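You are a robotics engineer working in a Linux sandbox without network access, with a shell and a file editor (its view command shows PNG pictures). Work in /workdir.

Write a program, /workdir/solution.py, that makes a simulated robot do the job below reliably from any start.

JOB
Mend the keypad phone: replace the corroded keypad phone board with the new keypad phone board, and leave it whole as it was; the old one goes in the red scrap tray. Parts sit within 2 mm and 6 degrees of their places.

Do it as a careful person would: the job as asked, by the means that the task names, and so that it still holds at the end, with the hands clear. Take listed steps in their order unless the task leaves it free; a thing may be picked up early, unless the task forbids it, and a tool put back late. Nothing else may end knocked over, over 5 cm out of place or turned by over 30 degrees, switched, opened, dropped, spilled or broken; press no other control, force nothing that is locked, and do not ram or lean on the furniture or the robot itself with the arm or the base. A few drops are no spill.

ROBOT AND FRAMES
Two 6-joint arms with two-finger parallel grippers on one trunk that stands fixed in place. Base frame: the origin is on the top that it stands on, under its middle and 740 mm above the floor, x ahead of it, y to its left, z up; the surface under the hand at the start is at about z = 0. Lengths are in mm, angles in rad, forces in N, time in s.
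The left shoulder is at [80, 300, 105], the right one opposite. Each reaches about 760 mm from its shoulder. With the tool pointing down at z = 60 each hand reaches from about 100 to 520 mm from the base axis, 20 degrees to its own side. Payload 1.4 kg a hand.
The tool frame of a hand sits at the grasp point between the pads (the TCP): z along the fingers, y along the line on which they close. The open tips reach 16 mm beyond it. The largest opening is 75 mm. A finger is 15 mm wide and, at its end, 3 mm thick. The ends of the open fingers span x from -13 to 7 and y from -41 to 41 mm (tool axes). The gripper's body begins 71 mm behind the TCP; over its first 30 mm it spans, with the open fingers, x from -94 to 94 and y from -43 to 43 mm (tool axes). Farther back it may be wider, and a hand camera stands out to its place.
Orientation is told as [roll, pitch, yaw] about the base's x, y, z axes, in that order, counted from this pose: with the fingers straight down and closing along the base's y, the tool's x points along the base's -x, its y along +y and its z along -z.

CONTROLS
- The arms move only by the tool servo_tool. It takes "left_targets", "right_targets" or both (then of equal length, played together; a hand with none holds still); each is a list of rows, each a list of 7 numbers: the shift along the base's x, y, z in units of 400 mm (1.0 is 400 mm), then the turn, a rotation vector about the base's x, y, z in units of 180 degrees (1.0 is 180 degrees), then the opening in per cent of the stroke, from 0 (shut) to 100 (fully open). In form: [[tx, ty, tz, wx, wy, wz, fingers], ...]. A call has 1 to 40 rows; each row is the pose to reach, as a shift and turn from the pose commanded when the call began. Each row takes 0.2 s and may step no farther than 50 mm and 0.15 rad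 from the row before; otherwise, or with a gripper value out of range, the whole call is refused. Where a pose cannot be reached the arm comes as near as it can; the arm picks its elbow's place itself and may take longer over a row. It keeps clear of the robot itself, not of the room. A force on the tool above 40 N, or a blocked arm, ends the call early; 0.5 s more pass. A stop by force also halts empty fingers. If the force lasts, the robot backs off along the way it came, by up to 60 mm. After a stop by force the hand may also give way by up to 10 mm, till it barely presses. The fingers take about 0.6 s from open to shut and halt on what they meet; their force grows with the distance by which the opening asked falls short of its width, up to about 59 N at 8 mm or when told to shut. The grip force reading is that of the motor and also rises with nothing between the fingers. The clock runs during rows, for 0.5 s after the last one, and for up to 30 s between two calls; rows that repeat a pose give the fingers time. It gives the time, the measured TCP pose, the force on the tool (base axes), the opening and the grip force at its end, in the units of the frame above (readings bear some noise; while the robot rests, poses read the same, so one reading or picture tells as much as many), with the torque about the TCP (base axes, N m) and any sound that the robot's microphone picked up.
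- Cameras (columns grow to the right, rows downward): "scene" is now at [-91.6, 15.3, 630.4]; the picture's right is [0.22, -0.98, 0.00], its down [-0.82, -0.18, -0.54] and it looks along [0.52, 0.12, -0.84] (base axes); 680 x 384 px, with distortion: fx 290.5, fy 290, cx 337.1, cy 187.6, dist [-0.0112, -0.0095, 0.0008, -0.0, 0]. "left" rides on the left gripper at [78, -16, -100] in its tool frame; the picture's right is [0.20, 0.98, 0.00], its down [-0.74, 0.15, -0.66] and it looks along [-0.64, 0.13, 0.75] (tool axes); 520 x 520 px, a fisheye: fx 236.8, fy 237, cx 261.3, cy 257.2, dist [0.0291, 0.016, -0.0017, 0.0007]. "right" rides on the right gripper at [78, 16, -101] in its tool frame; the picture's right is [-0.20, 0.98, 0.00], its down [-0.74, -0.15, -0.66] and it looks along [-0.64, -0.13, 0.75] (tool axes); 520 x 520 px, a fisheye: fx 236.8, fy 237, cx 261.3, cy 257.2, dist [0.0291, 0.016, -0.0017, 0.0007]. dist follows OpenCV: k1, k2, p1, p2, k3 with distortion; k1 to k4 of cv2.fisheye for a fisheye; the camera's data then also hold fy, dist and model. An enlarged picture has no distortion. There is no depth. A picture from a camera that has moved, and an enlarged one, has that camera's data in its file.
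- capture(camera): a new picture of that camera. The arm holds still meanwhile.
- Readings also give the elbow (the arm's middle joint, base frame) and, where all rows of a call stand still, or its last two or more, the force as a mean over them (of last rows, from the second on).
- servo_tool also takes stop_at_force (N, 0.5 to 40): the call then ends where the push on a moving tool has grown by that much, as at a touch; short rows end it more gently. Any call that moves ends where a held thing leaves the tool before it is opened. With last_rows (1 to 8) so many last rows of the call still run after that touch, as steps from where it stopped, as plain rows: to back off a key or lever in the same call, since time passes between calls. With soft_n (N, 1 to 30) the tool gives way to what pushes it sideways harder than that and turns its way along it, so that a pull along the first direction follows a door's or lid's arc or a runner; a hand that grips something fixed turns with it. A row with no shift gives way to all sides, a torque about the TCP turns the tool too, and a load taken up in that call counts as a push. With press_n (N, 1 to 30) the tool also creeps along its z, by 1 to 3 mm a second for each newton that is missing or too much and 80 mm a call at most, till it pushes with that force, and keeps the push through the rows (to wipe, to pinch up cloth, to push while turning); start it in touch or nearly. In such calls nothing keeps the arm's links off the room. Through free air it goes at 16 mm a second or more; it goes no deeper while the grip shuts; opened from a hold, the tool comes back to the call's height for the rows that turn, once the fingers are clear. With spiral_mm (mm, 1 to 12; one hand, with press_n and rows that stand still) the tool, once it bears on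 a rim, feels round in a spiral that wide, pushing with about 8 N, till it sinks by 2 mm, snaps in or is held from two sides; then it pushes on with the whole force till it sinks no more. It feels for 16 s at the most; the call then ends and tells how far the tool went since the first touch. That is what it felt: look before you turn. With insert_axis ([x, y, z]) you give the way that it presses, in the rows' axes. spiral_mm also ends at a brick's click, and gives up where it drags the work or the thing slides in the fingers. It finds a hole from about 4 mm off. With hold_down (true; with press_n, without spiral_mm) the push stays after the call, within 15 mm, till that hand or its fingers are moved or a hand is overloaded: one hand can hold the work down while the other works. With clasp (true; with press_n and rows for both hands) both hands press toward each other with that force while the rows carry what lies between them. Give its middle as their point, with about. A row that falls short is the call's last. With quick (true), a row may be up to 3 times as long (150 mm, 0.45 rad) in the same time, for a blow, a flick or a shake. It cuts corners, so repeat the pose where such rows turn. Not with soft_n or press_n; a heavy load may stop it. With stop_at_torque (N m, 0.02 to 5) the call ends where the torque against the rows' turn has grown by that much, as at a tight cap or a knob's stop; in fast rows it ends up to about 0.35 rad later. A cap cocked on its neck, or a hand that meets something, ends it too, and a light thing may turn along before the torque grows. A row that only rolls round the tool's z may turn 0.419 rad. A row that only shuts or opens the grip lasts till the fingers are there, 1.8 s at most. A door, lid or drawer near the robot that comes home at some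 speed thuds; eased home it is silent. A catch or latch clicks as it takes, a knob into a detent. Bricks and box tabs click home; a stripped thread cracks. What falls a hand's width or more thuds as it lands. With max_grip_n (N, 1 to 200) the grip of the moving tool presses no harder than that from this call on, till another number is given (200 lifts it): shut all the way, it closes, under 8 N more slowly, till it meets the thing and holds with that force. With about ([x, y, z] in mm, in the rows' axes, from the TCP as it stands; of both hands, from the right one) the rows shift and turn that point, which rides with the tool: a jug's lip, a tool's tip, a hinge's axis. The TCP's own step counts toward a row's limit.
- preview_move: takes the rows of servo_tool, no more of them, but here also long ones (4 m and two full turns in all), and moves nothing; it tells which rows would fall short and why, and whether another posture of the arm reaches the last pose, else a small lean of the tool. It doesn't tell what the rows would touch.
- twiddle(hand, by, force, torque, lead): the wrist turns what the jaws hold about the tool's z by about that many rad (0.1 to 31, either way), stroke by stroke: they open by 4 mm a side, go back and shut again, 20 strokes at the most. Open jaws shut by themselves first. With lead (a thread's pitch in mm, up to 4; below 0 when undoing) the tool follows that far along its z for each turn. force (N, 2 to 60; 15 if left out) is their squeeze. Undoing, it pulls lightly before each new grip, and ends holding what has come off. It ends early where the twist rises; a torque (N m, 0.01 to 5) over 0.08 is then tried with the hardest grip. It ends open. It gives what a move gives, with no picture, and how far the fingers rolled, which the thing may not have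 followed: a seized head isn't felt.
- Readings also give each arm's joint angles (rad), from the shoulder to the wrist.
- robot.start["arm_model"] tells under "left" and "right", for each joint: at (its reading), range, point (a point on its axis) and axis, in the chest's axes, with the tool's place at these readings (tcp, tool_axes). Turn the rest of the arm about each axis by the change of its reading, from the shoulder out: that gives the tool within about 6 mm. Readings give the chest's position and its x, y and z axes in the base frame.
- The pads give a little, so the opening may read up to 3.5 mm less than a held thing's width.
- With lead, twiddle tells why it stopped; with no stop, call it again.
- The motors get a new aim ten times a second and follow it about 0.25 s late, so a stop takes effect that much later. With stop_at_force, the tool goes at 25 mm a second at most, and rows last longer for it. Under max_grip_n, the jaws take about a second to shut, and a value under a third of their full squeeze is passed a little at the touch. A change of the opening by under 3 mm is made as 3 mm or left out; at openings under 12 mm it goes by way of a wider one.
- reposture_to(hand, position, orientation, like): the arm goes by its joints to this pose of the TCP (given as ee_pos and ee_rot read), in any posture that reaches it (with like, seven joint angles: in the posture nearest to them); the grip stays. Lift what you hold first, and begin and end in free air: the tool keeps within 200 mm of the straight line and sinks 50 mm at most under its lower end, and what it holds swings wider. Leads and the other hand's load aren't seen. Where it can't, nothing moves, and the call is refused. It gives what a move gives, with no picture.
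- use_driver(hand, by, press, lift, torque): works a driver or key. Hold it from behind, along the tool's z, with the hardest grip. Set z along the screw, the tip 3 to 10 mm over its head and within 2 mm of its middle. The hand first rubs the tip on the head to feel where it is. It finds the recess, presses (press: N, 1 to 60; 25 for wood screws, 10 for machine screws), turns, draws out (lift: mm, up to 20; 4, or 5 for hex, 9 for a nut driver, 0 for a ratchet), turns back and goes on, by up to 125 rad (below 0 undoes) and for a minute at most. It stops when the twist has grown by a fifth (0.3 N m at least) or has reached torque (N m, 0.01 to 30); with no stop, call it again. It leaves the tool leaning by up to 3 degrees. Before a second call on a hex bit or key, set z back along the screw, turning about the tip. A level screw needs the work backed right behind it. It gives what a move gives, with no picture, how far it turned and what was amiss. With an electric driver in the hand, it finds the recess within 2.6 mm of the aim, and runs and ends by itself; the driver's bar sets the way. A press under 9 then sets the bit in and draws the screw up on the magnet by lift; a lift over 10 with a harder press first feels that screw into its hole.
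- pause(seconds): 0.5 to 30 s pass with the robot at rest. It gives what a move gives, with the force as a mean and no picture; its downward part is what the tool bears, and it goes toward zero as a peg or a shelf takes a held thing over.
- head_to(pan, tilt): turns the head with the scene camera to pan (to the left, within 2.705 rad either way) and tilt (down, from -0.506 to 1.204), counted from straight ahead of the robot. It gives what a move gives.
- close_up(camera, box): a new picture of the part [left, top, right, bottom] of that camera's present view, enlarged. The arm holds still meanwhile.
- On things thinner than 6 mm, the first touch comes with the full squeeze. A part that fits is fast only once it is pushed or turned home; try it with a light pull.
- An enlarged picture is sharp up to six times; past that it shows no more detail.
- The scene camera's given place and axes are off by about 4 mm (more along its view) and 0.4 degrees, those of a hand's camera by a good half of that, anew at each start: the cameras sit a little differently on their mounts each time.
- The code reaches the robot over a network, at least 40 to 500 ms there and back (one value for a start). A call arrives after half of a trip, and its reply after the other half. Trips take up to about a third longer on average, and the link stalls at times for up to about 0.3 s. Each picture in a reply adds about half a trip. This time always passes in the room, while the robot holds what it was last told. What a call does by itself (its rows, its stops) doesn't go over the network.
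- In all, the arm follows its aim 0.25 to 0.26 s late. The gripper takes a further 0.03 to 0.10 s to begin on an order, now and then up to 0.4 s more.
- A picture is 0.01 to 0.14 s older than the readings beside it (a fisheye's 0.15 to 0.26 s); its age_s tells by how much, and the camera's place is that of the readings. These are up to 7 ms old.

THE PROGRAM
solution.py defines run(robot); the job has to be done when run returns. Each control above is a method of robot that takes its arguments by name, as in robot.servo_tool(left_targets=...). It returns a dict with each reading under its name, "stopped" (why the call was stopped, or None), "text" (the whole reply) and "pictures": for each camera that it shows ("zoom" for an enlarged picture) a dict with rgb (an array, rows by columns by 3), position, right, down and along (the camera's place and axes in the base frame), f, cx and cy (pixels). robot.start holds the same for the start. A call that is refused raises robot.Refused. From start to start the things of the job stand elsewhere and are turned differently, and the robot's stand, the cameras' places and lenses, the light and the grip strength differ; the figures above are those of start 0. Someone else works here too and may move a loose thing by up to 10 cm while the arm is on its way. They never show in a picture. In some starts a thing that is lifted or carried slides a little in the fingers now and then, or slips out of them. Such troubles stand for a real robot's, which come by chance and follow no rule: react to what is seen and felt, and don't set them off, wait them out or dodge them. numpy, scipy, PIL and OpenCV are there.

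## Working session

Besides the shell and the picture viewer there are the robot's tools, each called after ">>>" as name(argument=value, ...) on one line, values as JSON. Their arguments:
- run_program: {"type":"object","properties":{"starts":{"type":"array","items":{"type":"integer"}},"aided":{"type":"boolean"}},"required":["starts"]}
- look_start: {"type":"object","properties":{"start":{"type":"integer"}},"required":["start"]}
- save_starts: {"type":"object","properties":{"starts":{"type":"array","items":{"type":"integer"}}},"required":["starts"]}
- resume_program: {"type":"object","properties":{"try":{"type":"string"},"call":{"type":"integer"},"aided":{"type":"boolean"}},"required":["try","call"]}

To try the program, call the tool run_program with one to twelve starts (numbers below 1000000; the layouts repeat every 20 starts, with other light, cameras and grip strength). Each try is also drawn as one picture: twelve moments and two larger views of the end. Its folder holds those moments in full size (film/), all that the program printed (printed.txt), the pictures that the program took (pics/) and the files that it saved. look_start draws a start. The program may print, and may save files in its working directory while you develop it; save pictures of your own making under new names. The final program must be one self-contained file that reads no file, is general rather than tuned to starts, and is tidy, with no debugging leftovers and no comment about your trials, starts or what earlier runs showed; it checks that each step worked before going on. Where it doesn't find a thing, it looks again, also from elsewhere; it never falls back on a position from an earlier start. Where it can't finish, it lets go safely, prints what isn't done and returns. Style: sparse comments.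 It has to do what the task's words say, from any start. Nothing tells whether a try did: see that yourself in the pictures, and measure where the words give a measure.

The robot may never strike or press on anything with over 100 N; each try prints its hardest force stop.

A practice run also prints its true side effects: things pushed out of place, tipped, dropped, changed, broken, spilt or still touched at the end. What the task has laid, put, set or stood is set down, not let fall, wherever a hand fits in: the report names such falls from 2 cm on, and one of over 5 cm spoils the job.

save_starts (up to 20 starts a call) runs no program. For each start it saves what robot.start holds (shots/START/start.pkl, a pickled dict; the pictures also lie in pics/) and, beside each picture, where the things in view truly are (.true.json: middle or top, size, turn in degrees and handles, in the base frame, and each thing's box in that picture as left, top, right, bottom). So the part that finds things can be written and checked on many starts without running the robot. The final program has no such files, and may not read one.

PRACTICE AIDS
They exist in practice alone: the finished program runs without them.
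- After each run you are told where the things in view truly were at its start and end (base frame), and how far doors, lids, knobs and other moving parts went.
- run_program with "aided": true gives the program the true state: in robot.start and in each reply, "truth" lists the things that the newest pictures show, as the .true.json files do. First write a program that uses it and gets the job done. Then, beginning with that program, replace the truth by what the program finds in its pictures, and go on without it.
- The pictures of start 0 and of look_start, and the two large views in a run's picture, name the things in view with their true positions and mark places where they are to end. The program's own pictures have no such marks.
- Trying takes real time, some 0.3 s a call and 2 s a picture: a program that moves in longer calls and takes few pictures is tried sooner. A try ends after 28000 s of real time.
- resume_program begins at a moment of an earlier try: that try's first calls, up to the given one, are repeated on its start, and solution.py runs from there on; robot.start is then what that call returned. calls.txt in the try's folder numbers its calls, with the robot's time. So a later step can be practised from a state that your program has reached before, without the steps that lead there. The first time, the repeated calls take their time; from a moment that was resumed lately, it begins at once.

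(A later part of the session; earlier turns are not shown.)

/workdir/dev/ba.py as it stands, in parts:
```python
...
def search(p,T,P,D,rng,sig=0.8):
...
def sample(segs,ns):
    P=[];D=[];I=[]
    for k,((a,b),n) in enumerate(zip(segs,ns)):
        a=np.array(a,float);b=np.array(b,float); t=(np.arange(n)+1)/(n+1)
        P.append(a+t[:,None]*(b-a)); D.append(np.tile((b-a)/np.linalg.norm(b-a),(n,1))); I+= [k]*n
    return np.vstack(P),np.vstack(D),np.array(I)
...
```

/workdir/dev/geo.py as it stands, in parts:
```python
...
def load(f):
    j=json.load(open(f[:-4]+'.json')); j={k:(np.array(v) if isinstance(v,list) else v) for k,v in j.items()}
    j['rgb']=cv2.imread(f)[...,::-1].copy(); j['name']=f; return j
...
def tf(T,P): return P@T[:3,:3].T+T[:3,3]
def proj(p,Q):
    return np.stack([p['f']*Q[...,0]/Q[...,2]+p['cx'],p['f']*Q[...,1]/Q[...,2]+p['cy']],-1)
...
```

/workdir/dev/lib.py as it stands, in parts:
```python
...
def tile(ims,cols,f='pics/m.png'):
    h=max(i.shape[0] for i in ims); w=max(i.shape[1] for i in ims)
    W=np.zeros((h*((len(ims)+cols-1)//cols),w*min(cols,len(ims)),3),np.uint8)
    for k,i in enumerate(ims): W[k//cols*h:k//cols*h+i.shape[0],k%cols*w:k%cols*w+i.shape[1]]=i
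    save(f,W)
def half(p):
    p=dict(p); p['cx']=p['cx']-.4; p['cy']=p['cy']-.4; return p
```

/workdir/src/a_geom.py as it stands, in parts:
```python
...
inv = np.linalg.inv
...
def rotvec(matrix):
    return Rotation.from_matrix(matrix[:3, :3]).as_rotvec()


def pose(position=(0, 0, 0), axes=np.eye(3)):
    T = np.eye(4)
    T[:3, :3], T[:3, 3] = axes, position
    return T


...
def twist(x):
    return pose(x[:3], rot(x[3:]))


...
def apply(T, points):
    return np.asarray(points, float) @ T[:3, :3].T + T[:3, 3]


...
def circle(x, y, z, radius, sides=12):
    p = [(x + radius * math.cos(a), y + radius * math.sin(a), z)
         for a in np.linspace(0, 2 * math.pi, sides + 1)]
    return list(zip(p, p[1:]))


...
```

```bash
cd /workdir && cat dev/models0.py dev/hand0.py dev/e6.py dev/lib.py dev/ba.py dev/mont.py
```

```text
def clamp_shape():
    edges = rectangle(-75, 75, -50, 50, 17.83, 8) + rectangle(-71.53, -66.52, -30.03, 30.03, 18)
    solids = [box(-74, 74, -49, 49, 4, 17.9)]
    profile = [(7.03, 18), (7.03, 31), (2.47, 31), (0, 28), (0, 18)]
    for mirror in ((1, 1, 1), (1, -1, 1), (-1, 1, 1), (-1, -1, 1)):
        end = np.array([[(54.33 + d, y, z) for d, z in profile] for y in (10.78, 30.84)]) * mirror
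        side = np.array([[(x, 23.8 + d, z) for d, z in profile] for x in (41.3, 54.36)]) * mirror
        for a, b in (end, side):
            edges += [(a[i], b[i]) for i in range(3)] + [(a[i - 1], a[i]) for i in range(4)]
            edges.append((b[1], b[2]))
            solids.append(np.r_[a, b])
        edges += [(end[1, 0], end[1, 1]), (end[1, 0], end[1, 4])]
    return Shape(edges, solids)
CLAMP = clamp_shape()
def orange(rgb):
    r, g, b = rgb[..., 0], rgb[..., 1], rgb[..., 2]
    return np.clip((np.minimum(r - g, 2.5 * (g - b)) / (r + 15) - 0.1) * 6, 0, 1)
def clamp_guess(shot, T, stack=33):
    tone = cv2.resize(orange(shot.rgb), None, fx=.5, fy=.5, interpolation=cv2.INTER_AREA)
    best = (-1,)
    pad=70
    tone=cv2.copyMakeBorder(tone,pad,pad,pad,pad,cv2.BORDER_CONSTANT)
    for dz in (-8,0,8):
      for yaw in (-.08,-.04,0,.04,.08):
        U = T @ flat(0,0,dz,yaw)
        m = np.zeros(np.array(tone.shape)-2*pad, np.float32)
        for s in CLAMP.solids[1:]:
            cv2.fillConvexPoly(m, cv2.convexHull((shot.project(apply(U, s))*8).astype(np.int32)), 1, shift=4)
        cv2.fillConvexPoly(m, cv2.convexHull((shot.project(apply(U, box(-54,54,-23.5,23.5,stack-1,stack)))*8).astype(np.int32)), 0, shift=4)
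        c = cv2.matchTemplate(tone, m, cv2.TM_CCORR)/math.sqrt(m.sum())
        _, v, _, at = cv2.minMaxLoc(c)
        if v > best[0]: best = (v, U, (np.array(at)-pad)*2.)
    _, U, d = best
    c = apply(U,(0,0,25)); uv = shot.project(c)+d; ray=np.r_[(uv-shot.centre)/shot.f,1]
    return pose(ray*c[2]-c) @ U
np.set_printoptions(precision=2, suppress=True, linewidth=180)
def camera_pose(picture):
    u, _, vt = np.linalg.svd(np.c_[picture['right'], picture['down'], picture['along']])
    return pose(picture['position'], u @ vt)
def truth(r, name):
    for x in r['truth']:
        if x['name'] == name: return x
def tpose(r,name,z=0):
    c=truth(r,name); return flat(c['centre'][0],c['centre'][1],z,math.radians(c['yaw']+90))
class Hand:
    def __init__(self, robot, side, start=None):
        self.robot, self.side = robot, side
        start = start or robot.start
        self.note(robot.start)
        self.aim = self.read.copy()
        self.grip = 75.0
        self.model = start['arm_model'][side]
        pic = start['pictures'][side]
        self.mount = inv(self.read) @ camera_pose(pic)
        self.K = np.array([[pic['f'],0,pic['cx']],[0,pic['fy'],pic['cy']],[0,0,1]]); self.D=np.array(pic['dist'],float)
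    def note(self, r):
        s = self.side
        self.reply = r
        self.read = pose(r[s+'_ee_pos'], Rotation.from_euler('xyz', r[s+'_ee_rot']).as_matrix() @ DOWN)
        self.opening, self.squeeze, self.force = r[s+'_opening'], r[s+'_gripper_force'], np.array(r.get(s+'_mean force', r[s+'_wrist_force']))
        self.joints = r[s+'_joint angles']
    def play(self, poses, grips=None, **options):
        grips = grips or [self.grip]*len(poses)
        rows = [[*map(float, gap(T, self.aim) / (400,400,400,math.pi,math.pi,math.pi)), float(np.clip(g/0.75,0,100))] for T, g in zip(poses, grips)]
        r = self.robot.servo_tool(**{self.side+'_targets': rows}, **options)
        self.note(r); self.grip = grips[-1]
        self.aim = self.read.copy() if r['stopped'] else poses[-1]
        return r
    def path(self, goal, pace=25, start=None):
        start = self.aim if start is None else start
        step = gap(goal, start)
        n = max(1, math.ceil(norm(step[:3])/pace), math.ceil(norm(step[3:])/0.11))
        return [moved(start, step*(k+1)/n) for k in range(n)]
    def go(self, goal, pace=25, rest=0, **options):
        return self.play(self.path(goal, pace)+[goal]*rest, **options)
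    def jacobian(self):
        T, columns = np.eye(4), []
        m = self.model
        for axis, point, at, now in zip(m['axis'], m['point'], m['at'], self.joints):
            if norm(axis) > 0:
                axis = np.array(axis)/norm(axis)
                columns.append((T[:3,:3]@axis, apply(T, point)))
                R = rot(axis*(now-at)); T = T @ pose(point - R@point, R)
        tcp = apply(T, m['tcp'])
        return np.array([np.r_[np.cross(a, tcp-p), a] for a, p in columns]).T
    def shake(self, goal, size=1.0, n=14):
        swing = self.jacobian() @ (np.array([7,9,-9,9,9,9])*1e-3*size) if False else self.jacobian() @ (np.array([7,8,8,10,10,10])*1e-3*size)
        return [moved(goal, swing*(1-k/n)*(-1)**k) for k in range(n)]+[goal]
    def settle(self, goal, tol=(.5,.5,.4,.3,.3,.3), tries=6, size=1.0):
        tol = np.array(tol)*(1,1,1,*[math.pi/180]*3)
        for k in range(tries):
            self.play(self.path(goal)[:-1]+self.shake(goal,size))
            miss = gap(goal, self.read)
            self.aim = moved(self.aim, -miss*(0.9 if k==0 else 0.5))
            if (abs(miss) < tol).all(): break
        return k+1, miss
    def shoot(self, points):
        uv = points[:,:2]/points[:,2:]
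        mid, halfw = (uv.max(0)+uv.min(0))/2, (uv.max(0)-uv.min(0)).max()/2
        def excess(b):
            c = cv2.fisheye.undistortPoints(np.array([[b[:2],b[2:],b[[0,3]],b[[2,1]]]]), self.K, self.D)[0]
            return np.r_[c.min(0)-(mid-halfw), c.max(0)-(mid+halfw)]
        c = cv2.fisheye.distortPoints(mid[None,None], self.K, self.D)[0,0]
        b = least_squares(excess, np.r_[c-10,c+10]).x.clip(0,519)
        self.pic = self.robot.close_up(camera=self.side, box=[float(x) for x in b])['pictures']['zoom']
        return Shot(self.pic)
    def in_camera(self, T): return inv(self.read@self.mount)@T
    def show(self, tag=''):
        print(tag,'t',self.reply['time_s'],'p',self.read[:3,3],'aim-read',(self.aim-self.read)[:3,3],'f',self.force,'open',self.opening,self.squeeze,self.reply['stopped'] or '')
def deg(g): return np.r_[g[:3],np.degrees(g[3:])]
import pickle
def run(robot):
    L = Hand(robot,'left'); log=[]
    def fingers():
        L.shoot(apply(inv(L.mount), box(-10,4,-44,44,-12,17))); log.append(('fingers',L.pic,L.opening,L.mount))
    fingers()
    seen = tpose(robot.start,'phone clamp'); stack=[faces_of(box(-53.8,53.8,-23.3,23.3,18,32.9))]
    def G(z): return pose((-3,0,z+16),DOWN)
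    def look(tag,first=False):
        nonlocal seen
        T=L.in_camera(seen); s=L.shoot(apply(T,box(-75,75,-50,50,18,31))*1.0)
        if first: T=clamp_guess(s,T)
        f=fit_shape([s],CLAMP,T,4 if first else 2.5,others=stack); f=fit_shape([s],CLAMP,f.T,1.2,others=stack)
        old=inv(seen)@L.read; seen=L.read@L.mount@f.T; new=inv(seen)@L.read
        print(tag,round(f.share,2),'tip',apply(new,(0,0,16)),'ang',np.degrees(rotvec(new[:3,:3]@DOWN)),'surprise',deg(gap(new,old)),'f',L.force,'aim-read',(L.aim-L.read)[:3,3])
        log.append((tag,L.pic,f.T,L.force,L.opening,L.read,L.joints))
    L.go(seen@G(70),rest=1); look('first',True)
    L.settle(seen@G(45)); look('45')
    for k in range(3):
        print(L.settle(seen@G(28))); look('28')
    fingers()
    for d in (6,20):
        L.go(seen@G(18-d),pace=3,rest=3); look('touch%d'%d)
    L.go(seen@G(50),pace=10,rest=1); look('up')
    L.grip=47; L.go(seen@G(50),rest=3); fingers()
    pickle.dump(log,open('log.pkl','wb'))
import sys,glob,pickle,json; sys.path.insert(0,'dev')
from geo import load,camT,rect,grid,save,back
for _f in ('src/a_geom.py','src/b_vision.py','dev/models0.py'): exec(open(_f).read())
def overlay(p,T,shape,others=(),scale=1,col=(0,255,0),im=None):
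    s=Shot(p); P=shape.points[~hidden(shape.points,inv(T)[:3,3],shape.faces+list(others))]
    if im is None: im=cv2.resize(p['rgb'],None,fx=scale,fy=scale,interpolation=cv2.INTER_CUBIC)
    for u,v in (s.project(apply(T,P))+0.5)*scale-0.5:
        if 0<=u<im.shape[1]-1 and 0<=v<im.shape[0]-1: cv2.circle(im,(int(round(u)),int(round(v))),0 if scale<1.5 else 1,col,-1)
    return im
def tile(ims,cols,f='pics/m.png'):
    h=max(i.shape[0] for i in ims); w=max(i.shape[1] for i in ims)
    W=np.zeros((h*((len(ims)+cols-1)//cols),w*min(cols,len(ims)),3),np.uint8)
    for k,i in enumerate(ims): W[k//cols*h:k//cols*h+i.shape[0],k%cols*w:k%cols*w+i.shape[1]]=i
    save(f,W)
def half(p):
    p=dict(p); p['cx']=p['cx']-.4; p['cy']=p['cy']-.4; return p
import sys; sys.path.insert(0,'dev')
from geo import *
from scipy.spatial import ConvexHull
import pickle
def planes(V):
    e=ConvexHull(V).equations; return np.unique(np.round(e,6),axis=0)
def hidden(P,o,solids,eps=0.15):
    out=np.zeros(len(P),bool)
    for E in solids:
        a=P@E[:,:3].T+E[:,3]+eps; b=(o-P)@E[:,:3].T
        with np.errstate(divide='ignore',invalid='ignore'):
            t=-a/b
        lo=np.where(b<0,t,-np.inf).max(1).clip(0,None); hi=np.where(b>0,t,np.inf).min(1).clip(None,1)
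        out|=(lo<hi)&~((b==0)&(a>0)).any(1)
    return out
def box(x0,x1,y0,y1,z0,z1): return np.array([[x,y,z] for x in (x0,x1) for y in (y0,y1) for z in (z0,z1)],float)
def search(p,T,P,D,rng,sig=0.8):
    Q=tf(T,P); uv=proj(p,Q); t=proj(p,Q+0.1*D@T[:3,:3].T)-uv; t/=np.linalg.norm(t,axis=1)[:,None]; n=np.c_[-t[:,1],t[:,0]]
    if 'sm' not in p: p['sm']=cv2.GaussianBlur(p['rgb'].astype(np.float32),(0,0),sig)
    s=np.arange(-rng-1,rng+1.01,0.5); prof=0
    for k in (-2,-1,0,1,2):
        g=(uv[:,None]+s[None,:,None]*n[:,None]+k*t[:,None]).astype(np.float32)
        prof=prof+cv2.remap(p['sm'],g[...,0],g[...,1],cv2.INTER_LINEAR,borderMode=cv2.BORDER_REPLICATE)/5
    g=np.linalg.norm(prof[:,2:]-prof[:,:-2],axis=2); s=s[1:-1]
    k=g[:,1:-1].argmax(1)+1; i=np.arange(len(P)); a,b,c=g[i,k-1],g[i,k],g[i,k+1]
    off=s[k]+0.25*(a-c)/np.minimum(a-2*b+c,-1e-6)
    h,w=p['rgb'].shape[:2]
    ok=(b>=a)&(b>=c)&(b>5)&(uv[:,0]>4)&(uv[:,1]>4)&(uv[:,0]<w-5)&(uv[:,1]<h-5)
    return uv+off[:,None]*n,n,ok,b
def sample(segs,ns):
    P=[];D=[];I=[]
    for k,((a,b),n) in enumerate(zip(segs,ns)):
        a=np.array(a,float);b=np.array(b,float); t=(np.arange(n)+1)/(n+1)
        P.append(a+t[:,None]*(b-a)); D.append(np.tile((b-a)/np.linalg.norm(b-a),(n,1))); I+= [k]*n
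    return np.vstack(P),np.vstack(D),np.array(I)
def bundle(groups,Ts,par,free,model,rngs,step=1.5,verbose=True):
    segs,_=model(par); ns=[max(2,int(np.linalg.norm(np.subtract(a,b))/step)) for a,b in segs]
    for rng,fr in rngs:
        fr=free if fr else []
        segs,sol=model(par); P,D,I=sample(segs,ns); sol=[planes(v) for v in sol]; obs=[]
        for gi,(g,T) in enumerate(zip(groups,Ts)):
            vis=np.flatnonzero(~hidden(P,np.linalg.inv(T)[:3,3],sol))
            for p in g:
                d=tf(T,P[vis])[:,2].mean()
                uv,n,ok,b=search(p,T,P[vis],D[vis],max(1.5,rng*p['f']/d))
                obs.append((gi,p,vis[ok],uv[ok],n[ok]))
        def res(x,split=False):
            q=dict(par); q.update(zip(fr,x[:len(fr)])); P=sample(model(q)[0],ns)[0]; r=[]
            for gi,p,idx,uv,n in obs:
                T=Ts[gi]@se3(x[len(fr)+6*gi:len(fr)+6*gi+6]*[1,1,1,.01,.01,.01])
                r.append(((proj(p,tf(T,P[idx]))-uv)*n).sum(1))
            return np.concatenate(r+[0.3*(x[:len(fr)]-[par[k] for k in fr])])
        x=np.r_[[par[k] for k in fr],np.zeros(6*len(Ts))]
        for it in range(4):
            r=res(x); J=np.stack([(res(x+1e-3*e)-r)/1e-3 for e in np.eye(len(x))],1)
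            dx=np.zeros(len(x))
            for k in range(8):
                e=r+J@dx; w=1/(1+(e/max(0.35,1.0*np.median(abs(e))))**2); A=J.T*w
                dx=-np.linalg.solve(A@J+1e-6*np.eye(len(x)),A@r)
            x=x+dx
        r=res(x)
        par=dict(par); par.update(zip(fr,x[:len(fr)]))
        Ts=[T@se3(x[len(fr)+6*i:len(fr)+6*i+6]*[1,1,1,.01,.01,.01]) for i,T in enumerate(Ts)]
        if verbose: print(rng,len(r),'med',np.median(abs(r)).round(3),{k:round(float(par[k]),2) for k in fr})
    return Ts,par
def draw(p,T,segs,sol,scale=1,col=(0,255,0)):
    ns=[max(2,int(np.linalg.norm(np.subtract(a,b))/0.7)) for a,b in segs]
    P,D,I=sample(segs,ns); P=P[~hidden(P,np.linalg.inv(T)[:3,3],[planes(v) for v in sol])]
    im=cv2.resize(p['rgb'],None,fx=scale,fy=scale,interpolation=cv2.INTER_CUBIC)
    for u,v in (proj(p,tf(T,P))+0.5)*scale-0.5:
        if 0<=u<im.shape[1]-1 and 0<=v<im.shape[0]-1: im[int(round(v)),int(round(u))]=col
    return im
def clamp_model(q,cover=True):
    segs=[];sol=[]
    z0,z1=18,q['z1']
    for sx in (1,-1):
        for sy in (1,-1):
            m=np.array([sx,sy,1])
            pr=[(q['xo'],z0),(q['xo'],z1),(q['xo']-q['tw'],z1),(q['xi'],q['zc']),(q['xi'],z0)]
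            A=np.array([[x,q['y0'],z] for x,z in pr])*m; B=np.array([[x,q['ye'],z] for x,z in pr])*m
            sol.append(np.r_[A,B]); segs+=[(A[i],B[i]) for i in range(4)]+[(A[i],A[(i+1)%5]) for i in range(5)]+[(B[i],B[i+1]) for i in range(2)]+[(B[4],B[0])]
            pr=[(q['yo'],z0),(q['yo'],z1),(q['yo']-q['tw'],z1),(q['yi'],q['zc']),(q['yi'],z0)]
            A=np.array([[q['x0'],y,z] for y,z in pr])*m; B=np.array([[q['x1'],y,z] for y,z in pr])*m
            sol.append(np.r_[A,B]); segs+=[(A[i],B[i]) for i in range(4)]+[(A[i],A[(i+1)%5]) for i in range(5)]+[(B[1],B[2])]
    sol.append(box(-74,74,-49,49,4,17.9))
    for s in (1,-1):
        segs+=[((s*q['px'],-42,q['pz']),(s*q['px'],42,q['pz'])),((-67,s*q['py'],q['pz']),(67,s*q['py'],q['pz']))]
        segs+=[((q['l0'],s*q['ly'],18),(q['l1'],s*q['ly'],18))]
    for k in ('l0','l1'): segs.append(((q[k],-q['ly'],18),(q[k],q['ly'],18)))
    if cover:
        sol.append(box(-53.6,53.6,-23.2,23.2,18,q['cz']-.3))
        for s in (1,-1):
            segs+=[((s*q['cx']+q['cdx'],-19,q['cz']),(s*q['cx']+q['cdx'],19,q['cz'])),((-49,s*q['cy']+q['cdy'],q['cz']),(49,s*q['cy']+q['cdy'],q['cz']))]
    return segs,sol
if __name__=='__main__':
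    fs=sorted(glob.glob('runs/004_start0/pics/*zoom.png'))
    W=poseT(302,92,0,math.radians(-19))
    pts=[[(79,99),(560,99),(569,341),(80,347)],[(750,98),(1238,97),(1246,340),(753,349)],[(1434,97),(1882,107),(1889,335),(1434,334)],
         [(82,544),(571,547),(577,787),(82,787)],[(745,548),(1214,579),(1220,801),(749,783)],[(1448,534),(1920,524),(1932,778),(1447,793)],[(67,963),(547,960),(552,1199),(70,1209)]]
    groups=[];Ts=[]
    for i,pt in enumerate(pts):
        g=[load(f) for f in fs[4*i:4*i+4]]; p=g[0]; T=np.linalg.inv(camT(p))@W
        pt=np.array(pt,float)-[680*(i%3),440*(i//3)]
        uv=proj(p,tf(T,np.c_[pt[:,0]/4-85,55-pt[:,1]/4,np.full(4,33)]))
        M=np.array([[-61.5,31,31],[61.5,31,31],[61.5,-31,31],[-61.5,-31,31]])
        x=least_squares(lambda x:(proj(p,tf(T@se3(x),M))-uv).ravel(),np.zeros(6)); print(x.x,x.cost)
        groups.append(g);Ts.append(T@se3(x.x))
    par=dict(z1=31,xo=61.4,tw=4.3,xi=54.4,zc=28,y0=10.5,ye=30.9,yo=30.9,yi=23.9,x0=41,x1=54.4,px=75,py=50,pz=17.6,l0=-72,l1=-67,ly=30,cx=54,cy=23.5,cz=33,cdx=0,cdy=0)
    save('pics/m2.png',np.vstack([np.hstack([draw(groups[i%7][0],Ts[i%7],*clamp_model(par)) for i in range(4*j,4*j+4)]) for j in range(2)]))
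    free=[k for k in par if k not in ('px',)]
    Ts,par=bundle(groups,Ts,par,free,clamp_model,[(1.2,0),(1.2,1),(1.0,1),(.7,1),(.5,1),(.4,1)])
    pickle.dump((Ts,par),open('dev/ba1.pkl','wb'))
    for g,T in zip(groups,Ts):
        E=W@np.linalg.inv(T)@np.linalg.inv(camT(g[0])); c=g[0]['position']
        print('cam err',tf(E,c)-c,np.degrees(logr(E[:3,:3])))
    sel=[(0,1),(0,3),(2,1),(3,1),(4,1),(5,1)]
    save('pics/m.png',np.vstack([np.hstack([draw(groups[a][b],Ts[a],*clamp_model(par),1.25) for a,b in sel[3*j:3*j+3]]) for j in range(2)]))
import sys, glob
from PIL import Image, ImageDraw
def mont(fs, out, cols=3, scale=1.0):
    ims=[Image.open(f).convert('RGB') for f in fs]
    if scale!=1: ims=[i.resize((int(i.width*scale),int(i.height*scale)),Image.LANCZOS) for i in ims]
    w=max(i.width for i in ims); h=max(i.height for i in ims)
    W=Image.new('RGB',(w*min(cols,len(ims)),h*((len(ims)+cols-1)//cols)))
    d=ImageDraw.Draw(W)
    for k,(i,f) in enumerate(zip(ims,fs)):
        W.paste(i,((k%cols)*w,(k//cols)*h)); d.text(((k%cols)*w+3,(k//cols)*h+3),f.split('/')[-1],fill=(255,255,0))
    W.save(out)
if __name__=='__main__':
    mont(sys.argv[3:], 'pics/m.png', int(sys.argv[1]), float(sys.argv[2]))
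```

```bash
cd /workdir && cat dev/geo.py && cat > dev/t5.py <<'E'
exec(open('dev/lib.py').read())
ims=[]
for s in (9,0,3,4,16):
    log=pickle.load(open(f'runs/008_start{s}/log.pkl','rb'))
    for e in log:
        if e[0]=='fingers': ims.append(e[1]['rgb']); print(s,e[2],e[3][:3,3],e[1]['f'])
tile(ims[:9],3)
E
python3 dev/t5.py
```

```text
import json, glob, math
import numpy as np, cv2
from scipy.spatial.transform import Rotation as Rot
from scipy.optimize import least_squares
from scipy.ndimage import map_coordinates
np.set_printoptions(precision=2, suppress=True, linewidth=180)
def rv(v): return Rot.from_rotvec(v).as_matrix()
def logr(R): return Rot.from_matrix(R).as_rotvec()
def load(f):
    j=json.load(open(f[:-4]+'.json')); j={k:(np.array(v) if isinstance(v,list) else v) for k,v in j.items()}
    j['rgb']=cv2.imread(f)[...,::-1].copy(); j['name']=f; return j
def camT(p):
    T=np.eye(4); M=np.c_[p['right'],p['down'],p['along']]; u,_,vt=np.linalg.svd(M); T[:3,:3]=u@vt; T[:3,3]=p['position']; return T
def poseT(x,y,z,yaw):
    T=np.eye(4); T[:3,:3]=rv([0,0,yaw]); T[:3,3]=x,y,z; return T
def se3(x):
    T=np.eye(4); T[:3,:3]=rv(x[3:6]); T[:3,3]=x[:3]; return T
def tf(T,P): return P@T[:3,:3].T+T[:3,3]
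def proj(p,Q):
    return np.stack([p['f']*Q[...,0]/Q[...,2]+p['cx'],p['f']*Q[...,1]/Q[...,2]+p['cy']],-1)
def back(p,T,uv,z=None,axis=2):
    # T: object->camera
    Ti=np.linalg.inv(T); uv=np.atleast_2d(np.array(uv,float))
    d=np.c_[(uv[:,0]-p['cx'])/p['f'],(uv[:,1]-p['cy'])/p['f'],np.ones(len(uv))]@Ti[:3,:3].T
    o=Ti[:3,3]; return o+d*((z-o[axis])/d[:,axis])[:,None]
def rect(p,T,z,xr,yr,res=8,axis=2):
    xs=np.arange(xr[0],xr[1],1/res); ys=np.arange(yr[1],yr[0],-1/res)
    X,Y=np.meshgrid(xs,ys); Z=np.full_like(X,z)
    P=np.stack({2:[X,Y,Z],1:[X,Z,Y],0:[Z,X,Y]}[axis],-1)
    uv=proj(p,tf(T,P)).astype(np.float32)
    return cv2.remap(p['rgb'],uv[...,0],uv[...,1],cv2.INTER_CUBIC)
def grid(im,xr,yr,res=8,step=10,sub=None):
    im=im.copy()
    for x in np.arange(math.ceil(xr[0]/step)*step,xr[1],step):
        u=int(round((x-xr[0])*res)); cv2.line(im,(u,0),(u,12),(255,255,0),1); cv2.line(im,(u,im.shape[0]-12),(u,im.shape[0]),(255,255,0),1); cv2.putText(im,f'{x:g}',(u+2,24),0,0.4,(255,255,0),1)
        for y in np.arange(math.ceil(yr[0]/step)*step,yr[1],step):
            v=int(round((yr[1]-y)*res)); cv2.circle(im,(u,v),1,(255,0,255),-1)
    for y in np.arange(math.ceil(yr[0]/step)*step,yr[1],step):
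        v=int(round((yr[1]-y)*res)); cv2.line(im,(0,v),(12,v),(255,255,0),1); cv2.putText(im,f'{y:g}',(14,v+4),0,0.4,(255,255,0),1)
    return im
def save(f,im): cv2.imwrite(f,np.ascontiguousarray(im[...,::-1]))
9 74.9 [  77.85  -17.05 -100.47] 702.6
9 74.9 [  77.85  -17.05 -100.47] 702.6
9 47.1 [  77.85  -17.05 -100.47] 702.6
0 74.9 [  77.28  -15.75 -100.63] 698.6
0 74.9 [  77.28  -15.75 -100.63] 698.6
0 47.1 [  77.28  -15.75 -100.63] 698.6
3 75.0 [  79.03  -16.1  -100.25] 704.5
3 75.0 [  79.03  -16.1  -100.25] 704.5
3 47.0 [  79.03  -16.1  -100.25] 704.5
4 74.9 [  77.82  -16.5  -100.51] 702.1
4 74.9 [  77.82  -16.5  -100.51] 702.1
4 46.9 [  77.82  -16.5  -100.51] 702.1
16 74.9 [  77.06  -15.85 -100.87] 699.6
16 74.9 [  77.06  -15.85 -100.87] 699.6
16 47.2 [  77.06  -15.85 -100.87] 699.6
```

View /workdir/pics/m.png

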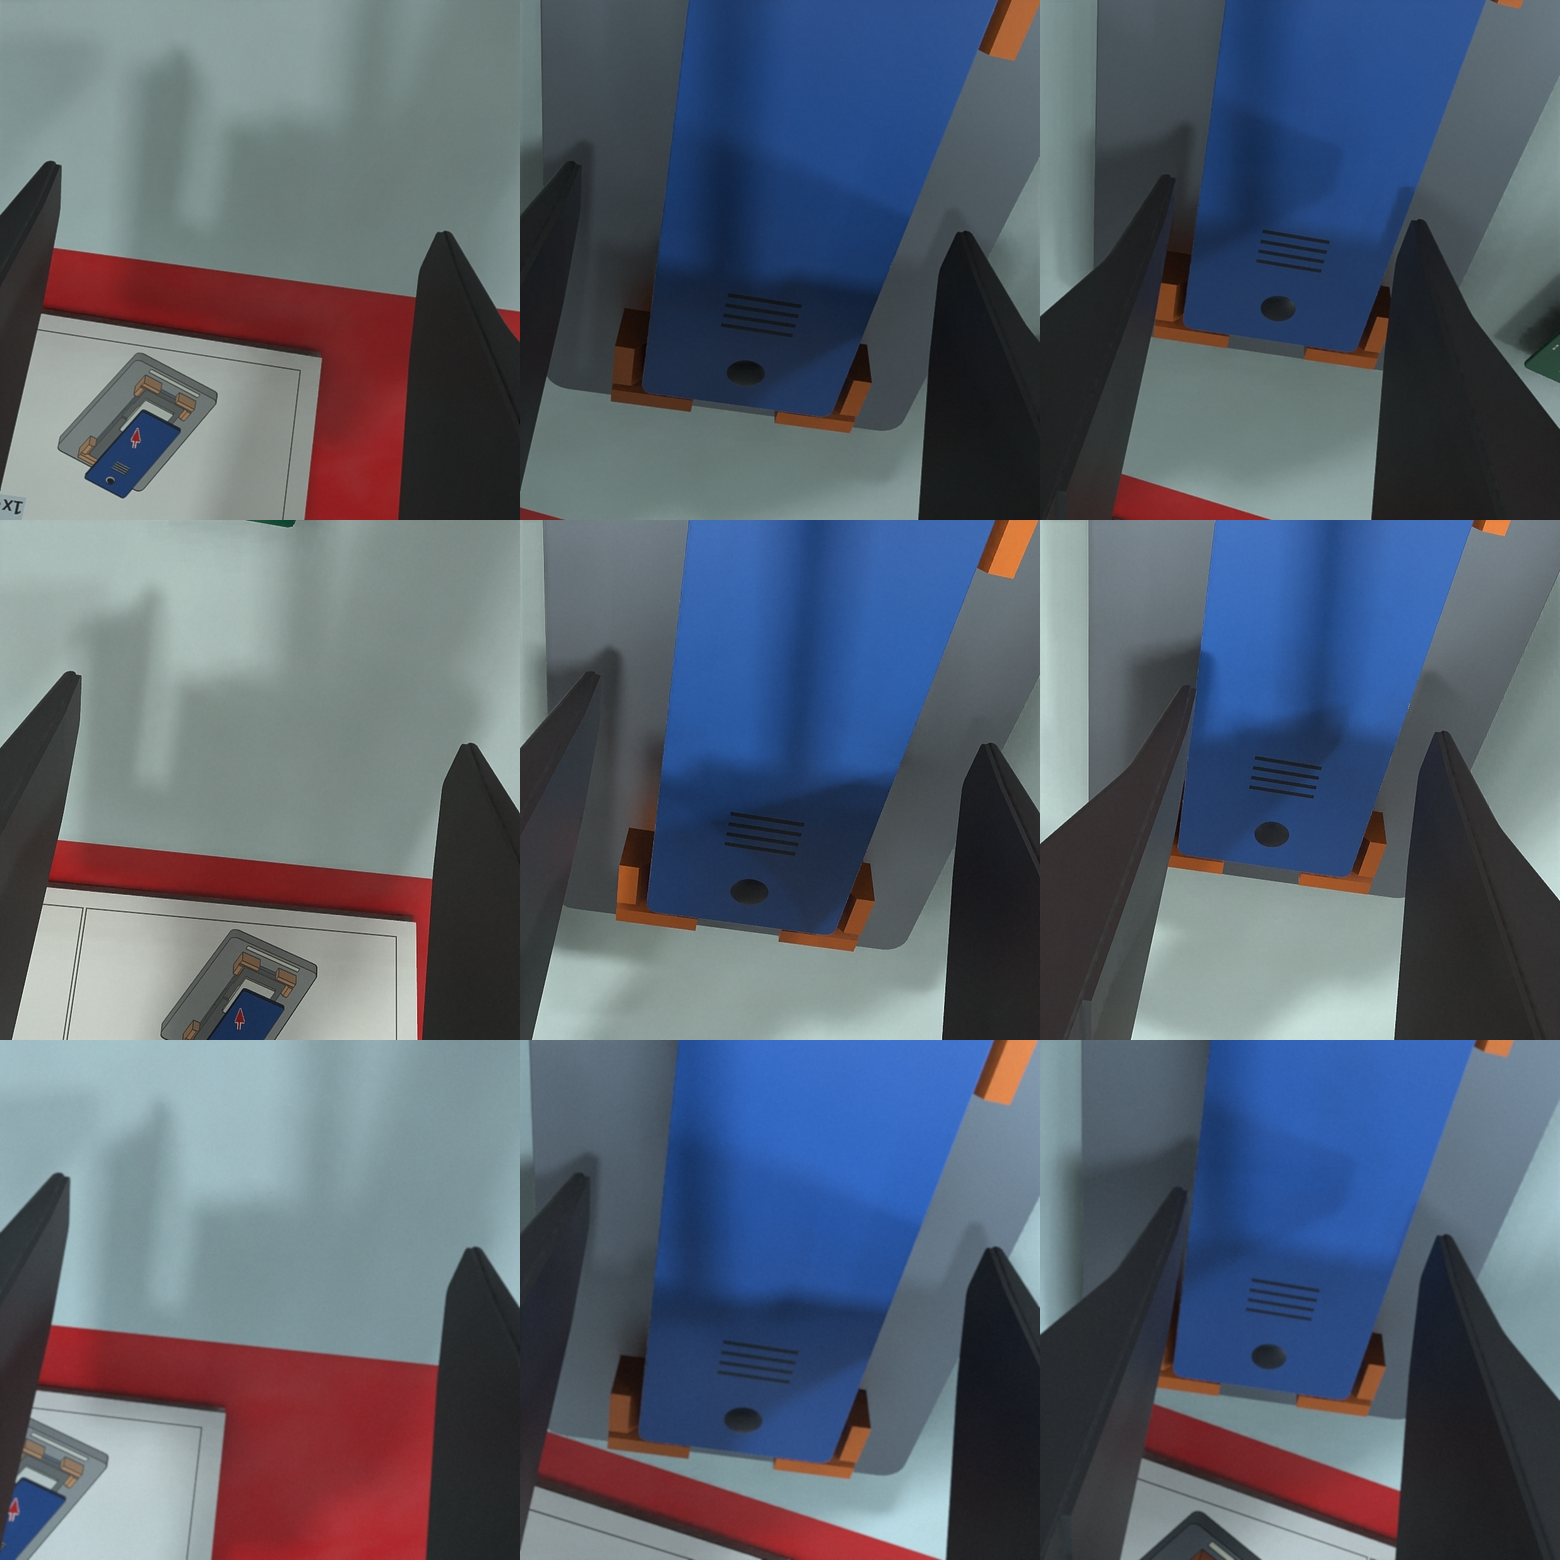

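```bash
cd /workdir && cat > dev/t5.py <<'E'
exec(open('dev/lib.py').read())
ims=[]
for s in (0,):
    log=pickle.load(open(f'runs/008_start{s}/log.pkl','rb'))
    for e in log:
        if e[0]=='fingers':
            p=half(e[1]); T=inv(e[3])
            for sg in (-1,1):
                uv=proj(p,tf(T,np.array([[-3,sg*e[2]/2,16.]])))[0]
                M=np.array([[4,0,-4*(uv[0]-60)],[0,4,-4*(uv[1]-25)]],float)
                im=cv2.warpAffine(p['rgb'],M,(480,560),flags=cv2.INTER_CUBIC)
                im=(255*(im/255.)**0.6).astype(np.uint8)
                for P in [(3,sg*e[2]/2,16),(-10.5,sg*e[2]/2,16),(3,sg*(e[2]/2+3),16),(-10.5,sg*(e[2]/2+3),16),(3,sg*e[2]/2,0),(3,sg*(e[2]/2+3),0),(-10.5-14,sg*e[2]/2,0)]:
                    q=proj(p,tf(T,np.array([P],float)))[0]; q=M@np.r_[q,1]; cv2.circle(im,(int(q[0]),int(q[1])),3,(0,255,0),-1)
                ims.append(im)
tile([ims[0],ims[1],ims[4],ims[5]],4)
E
python3 dev/t5.py
```

```text
Traceback (most recent call last):
  File "/workdir/dev/t5.py", line 9, in <module>
    uv=proj(p,tf(T,np.array([[-3,sg*e[2]/2,16.]])))[0]
       ^^^^
NameError: name 'proj' is not defined
```

View /workdir/pics/m.png

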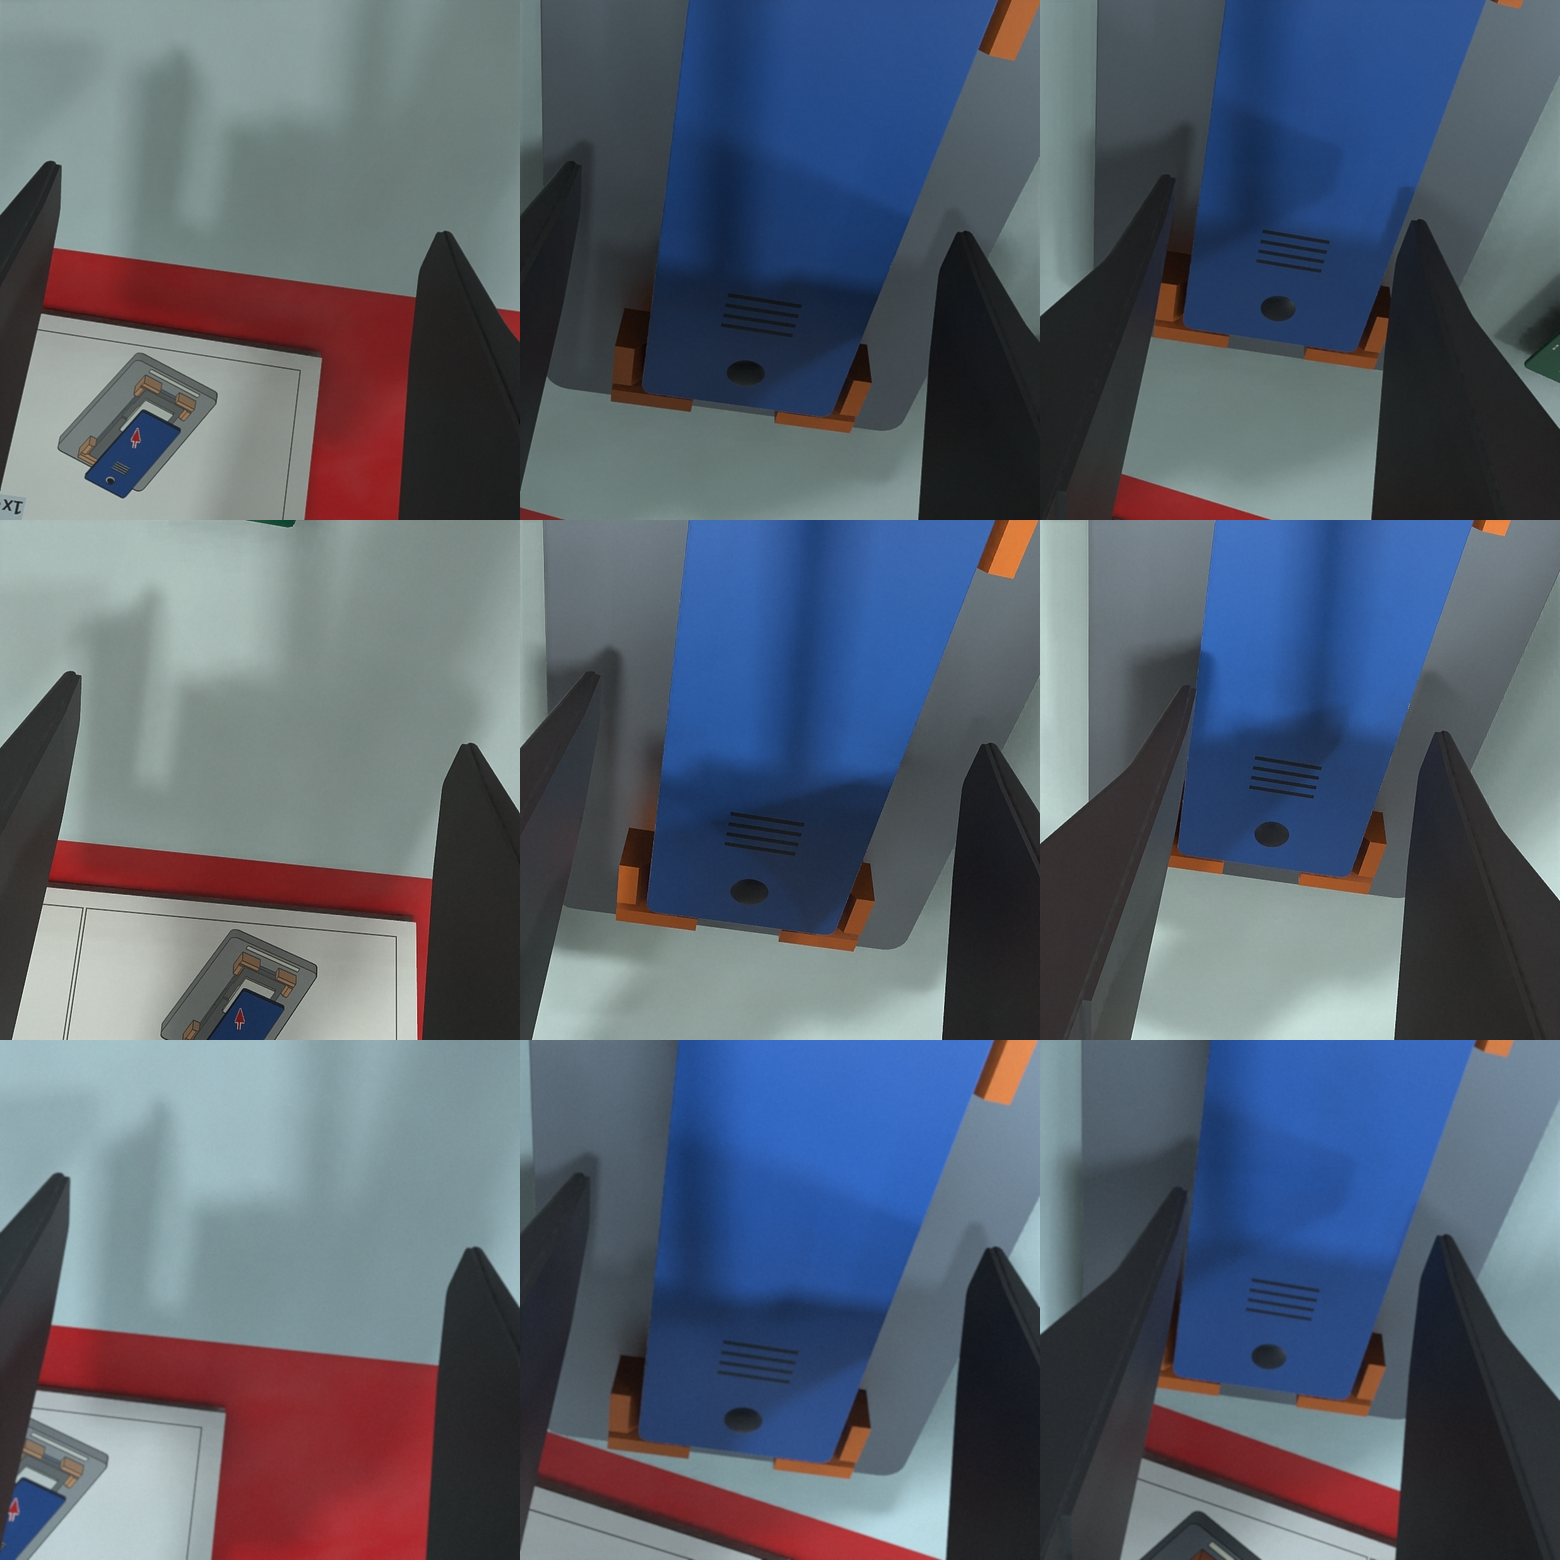

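```bash
cd /workdir && sed -i 's/from geo import load,camT,rect,grid,save,back/from geo import load,camT,rect,grid,save,back,proj,tf/' dev/lib.py && echo 'np.set_printoptions(precision=2, suppress=True, linewidth=180)' >> dev/lib.py && python3 dev/t5.py && echo ok
```

```text
ok
```

View /workdir/pics/m.png

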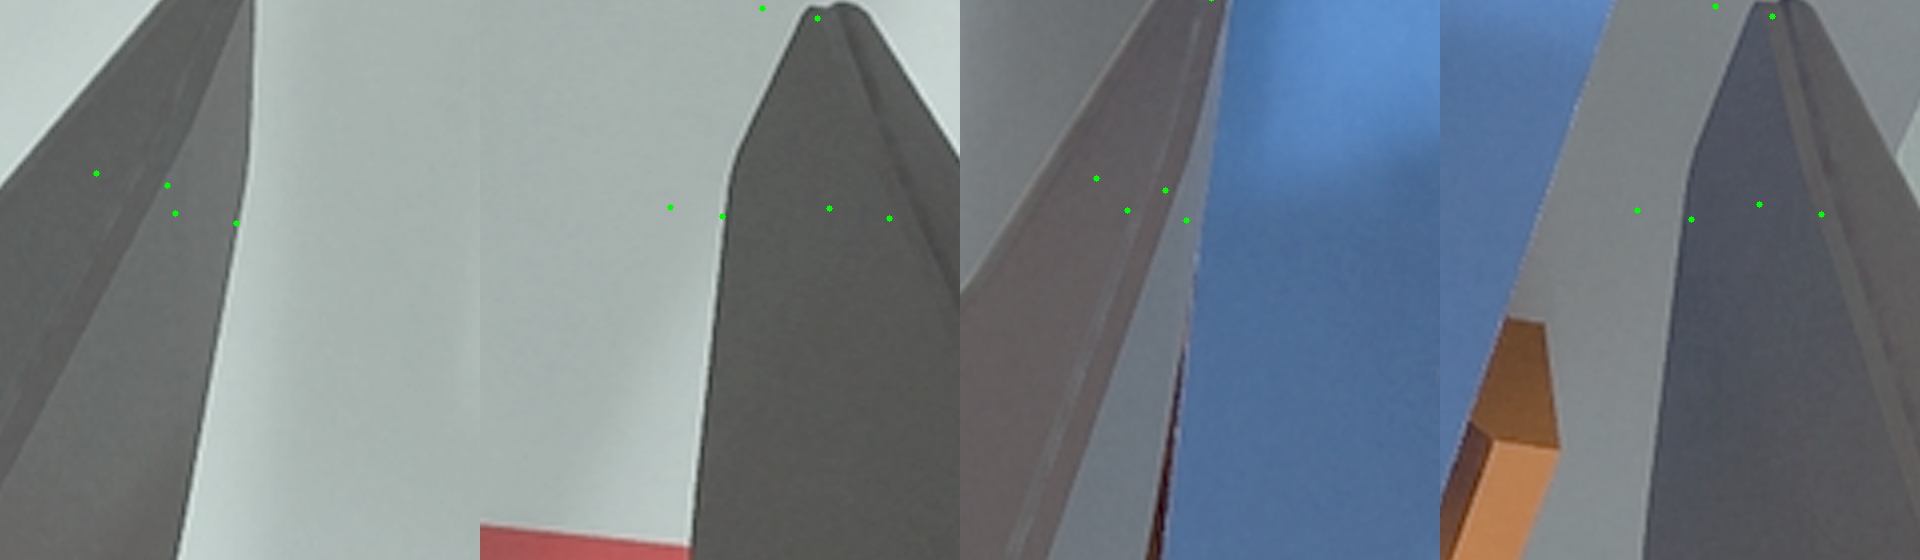

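```bash
cd /workdir && cat > dev/t6.py <<'E'
exec(open('dev/lib.py').read())
from ba import search,sample
logs={s:pickle.load(open(f'runs/008_start{s}/log.pkl','rb')) for s in (9,0,3,4,16)}
def segs_of(q,op):
    S=[]
    for sg in (-1,1):
        h=op/2+q['h']
        P=lambda x,y,z:(x,sg*(h+y),z)
        S+=[(P(q['x0']-1,0,16),P(q['x1']+1,0,16)),
            (P(q['x1']-q['k']*1.5,0,14.5),P(q['x1']-q['k']*14,0,2)),
            (P(q['x0'],q['t0'],14.5),P(q['x0']+q['dx'],q['t1'],2)),
            (P(q['x0'],.2,16),P(q['x0'],2.2,16))]
    return S
par=dict(h=0,x0=3.5,x1=-8.5,k=.9,t0=3.2,t1=5.5,dx=0)
ns=[10,14,12,3]*2
# initial alignment from the dark mask
Ts={}
for s,log in logs.items():
    e=log[0]; p=half(e[1]); T=inv(e[3]); g=p['rgb'].max(2); m=(g<0.55*np.median(g[:100])).astype(np.uint8)
    tips=[]
    for a,b in ((20,120),(400,500)):
        v=np.flatnonzero(m[:,a:b].sum(1)>3)[0]; tips.append((a+np.flatnonzero(m[v+1,a:b]).mean(),v))
    M=np.array([(3.5,-e[2]/2-1.3,16),(3.5,e[2]/2+1.3,16)])
    x=least_squares(lambda x:(proj(p,tf(T@pose(x),M))-tips).ravel(),np.zeros(3)); print(s,x.x,x.fun)
    Ts[s]=T@pose(x.x)
free=list(par)
for rng in (8,5,3,2,2):
    obs=[]
    for s,log in logs.items():
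        for e in log:
            if e[0]!='fingers': continue
            p=half(e[1]); P,D,I=sample(segs_of(par,e[2]),ns); uv,n,ok,b=search(p,Ts[s],P,D,rng)
            if e[2]<60: ok&=(I>1)
            obs.append((s,p,e[2],ok,uv,n))
    def res(x):
        q=dict(zip(free,x)); r=[]
        for s,p,op,ok,uv,n in obs:
            i=list(logs).index(s); d=x[len(free)+6*i:][:6]
            P=sample(segs_of(q,op),ns)[0]
            r.append(((proj(p,tf(Ts[s]@twist(d),P))-uv)*n).sum(1)[ok])
        for i,s in enumerate(logs):
            E=logs[s][0][3]@Ts[s]@twist(x[len(free)+6*i:][:6]); r.append(np.r_[E[:3,3]/2,rotvec(E)/.004]*.3)
        return np.concatenate(r)
    x=least_squares(res,np.r_[list(par.values()),np.zeros(30)],loss='cauchy',f_scale=.4,x_scale='jac')
    par=dict(zip(free,x.x)); 
    for i,s in enumerate(logs): Ts[s]=Ts[s]@twist(x.x[len(free)+6*i:][:6])
    print(rng,np.median(abs(x.fun)),{k:round(float(v),2) for k,v in par.items()})
for s in logs:
    E=logs[s][0][3]@Ts[s]; print(s,apply(E,(0,0,16))-(0,0,16),np.degrees(rotvec(E)), 'mount',inv(Ts[s])[:3,3])
pickle.dump((par,Ts),open('dev/fing2.pkl','wb'))
ims=[]
for s in (0,3):
  for e in logs[s]:
    if e[0]=='fingers':
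        p=half(e[1]); T=Ts[s]
        for sg in (-1,1):
            uv=proj(p,tf(T,np.array([[-3,sg*e[2]/2,16.]])))[0]
            M=np.array([[3,0,-3*(uv[0]-55)],[0,3,-3*(uv[1]-40)]],float)
            im=cv2.warpAffine(p['rgb'],M,(320,480),flags=cv2.INTER_CUBIC)
            im=(255*(im/255.)**0.6).astype(np.uint8)
            for q in proj(p,tf(T,sample(segs_of(par,e[2]),ns)[0])):
                q=M@np.r_[q,1]; cv2.circle(im,(int(round(q[0])),int(round(q[1]))),1,(0,255,0),-1)
            ims.append(im)
tile(ims,6)
E
python3 dev/t6.py
```

```text
9 [-0.56 -3.16 -2.54] [-0.13  0.74  0.14 -0.8 ]
0 [ 2.91  0.43 -3.4 ] [-0.18  1.01  0.19 -1.09]
3 [ 7.68 -1.19 -5.51] [ 0.   -0.01 -0.    0.01]
4 [ 2.44 -0.85 -3.67] [-0.02  0.11  0.02 -0.12]
16 [ 1.6  -1.61 -5.33] [-0.05  0.28  0.05 -0.3 ]
8 0.12678935717006035 {'h': -0.21, 'x0': 5.47, 'x1': -5.52, 'k': 0.89, 't0': 3.0, 't1': 5.04, 'dx': 0.2}
5 0.11316926225669155 {'h': -0.22, 'x0': 5.45, 'x1': -5.48, 'k': 0.9, 't0': 3.02, 't1': 5.07, 'dx': 0.21}
3 0.11569243054067874 {'h': -0.22, 'x0': 5.46, 'x1': -5.48, 'k': 0.9, 't0': 3.01, 't1': 5.08, 'dx': 0.19}
2 0.1156460864576386 {'h': -0.22, 'x0': 5.46, 'x1': -5.48, 'k': 0.9, 't0': 3.01, 't1': 5.08, 'dx': 0.19}
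2 0.11822854790062573 {'h': -0.22, 'x0': 5.46, 'x1': -5.48, 'k': 0.9, 't0': 3.01, 't1': 5.09, 'dx': 0.19}
9 [-2.63 -2.65 -2.2 ] [0.15 0.01 0.32] mount [ 80.43 -15.15 -98.2 ]
0 [ 0.78  0.89 -2.99] [0.04 0.13 0.24] mount [ 76.68 -17.04 -97.45]
3 [ 5.56 -0.74 -5.09] [-0.06 -0.17 -0.08] mount [ 73.15 -15.16 -95.39]
4 [ 0.27 -0.35 -2.99] [0.32 0.16 0.1 ] mount [ 77.85 -16.93 -97.2 ]
16 [-0.68 -1.24 -4.78] [-0.23 -0.1  -0.18] mount [ 77.6  -13.91 -96.29]
```

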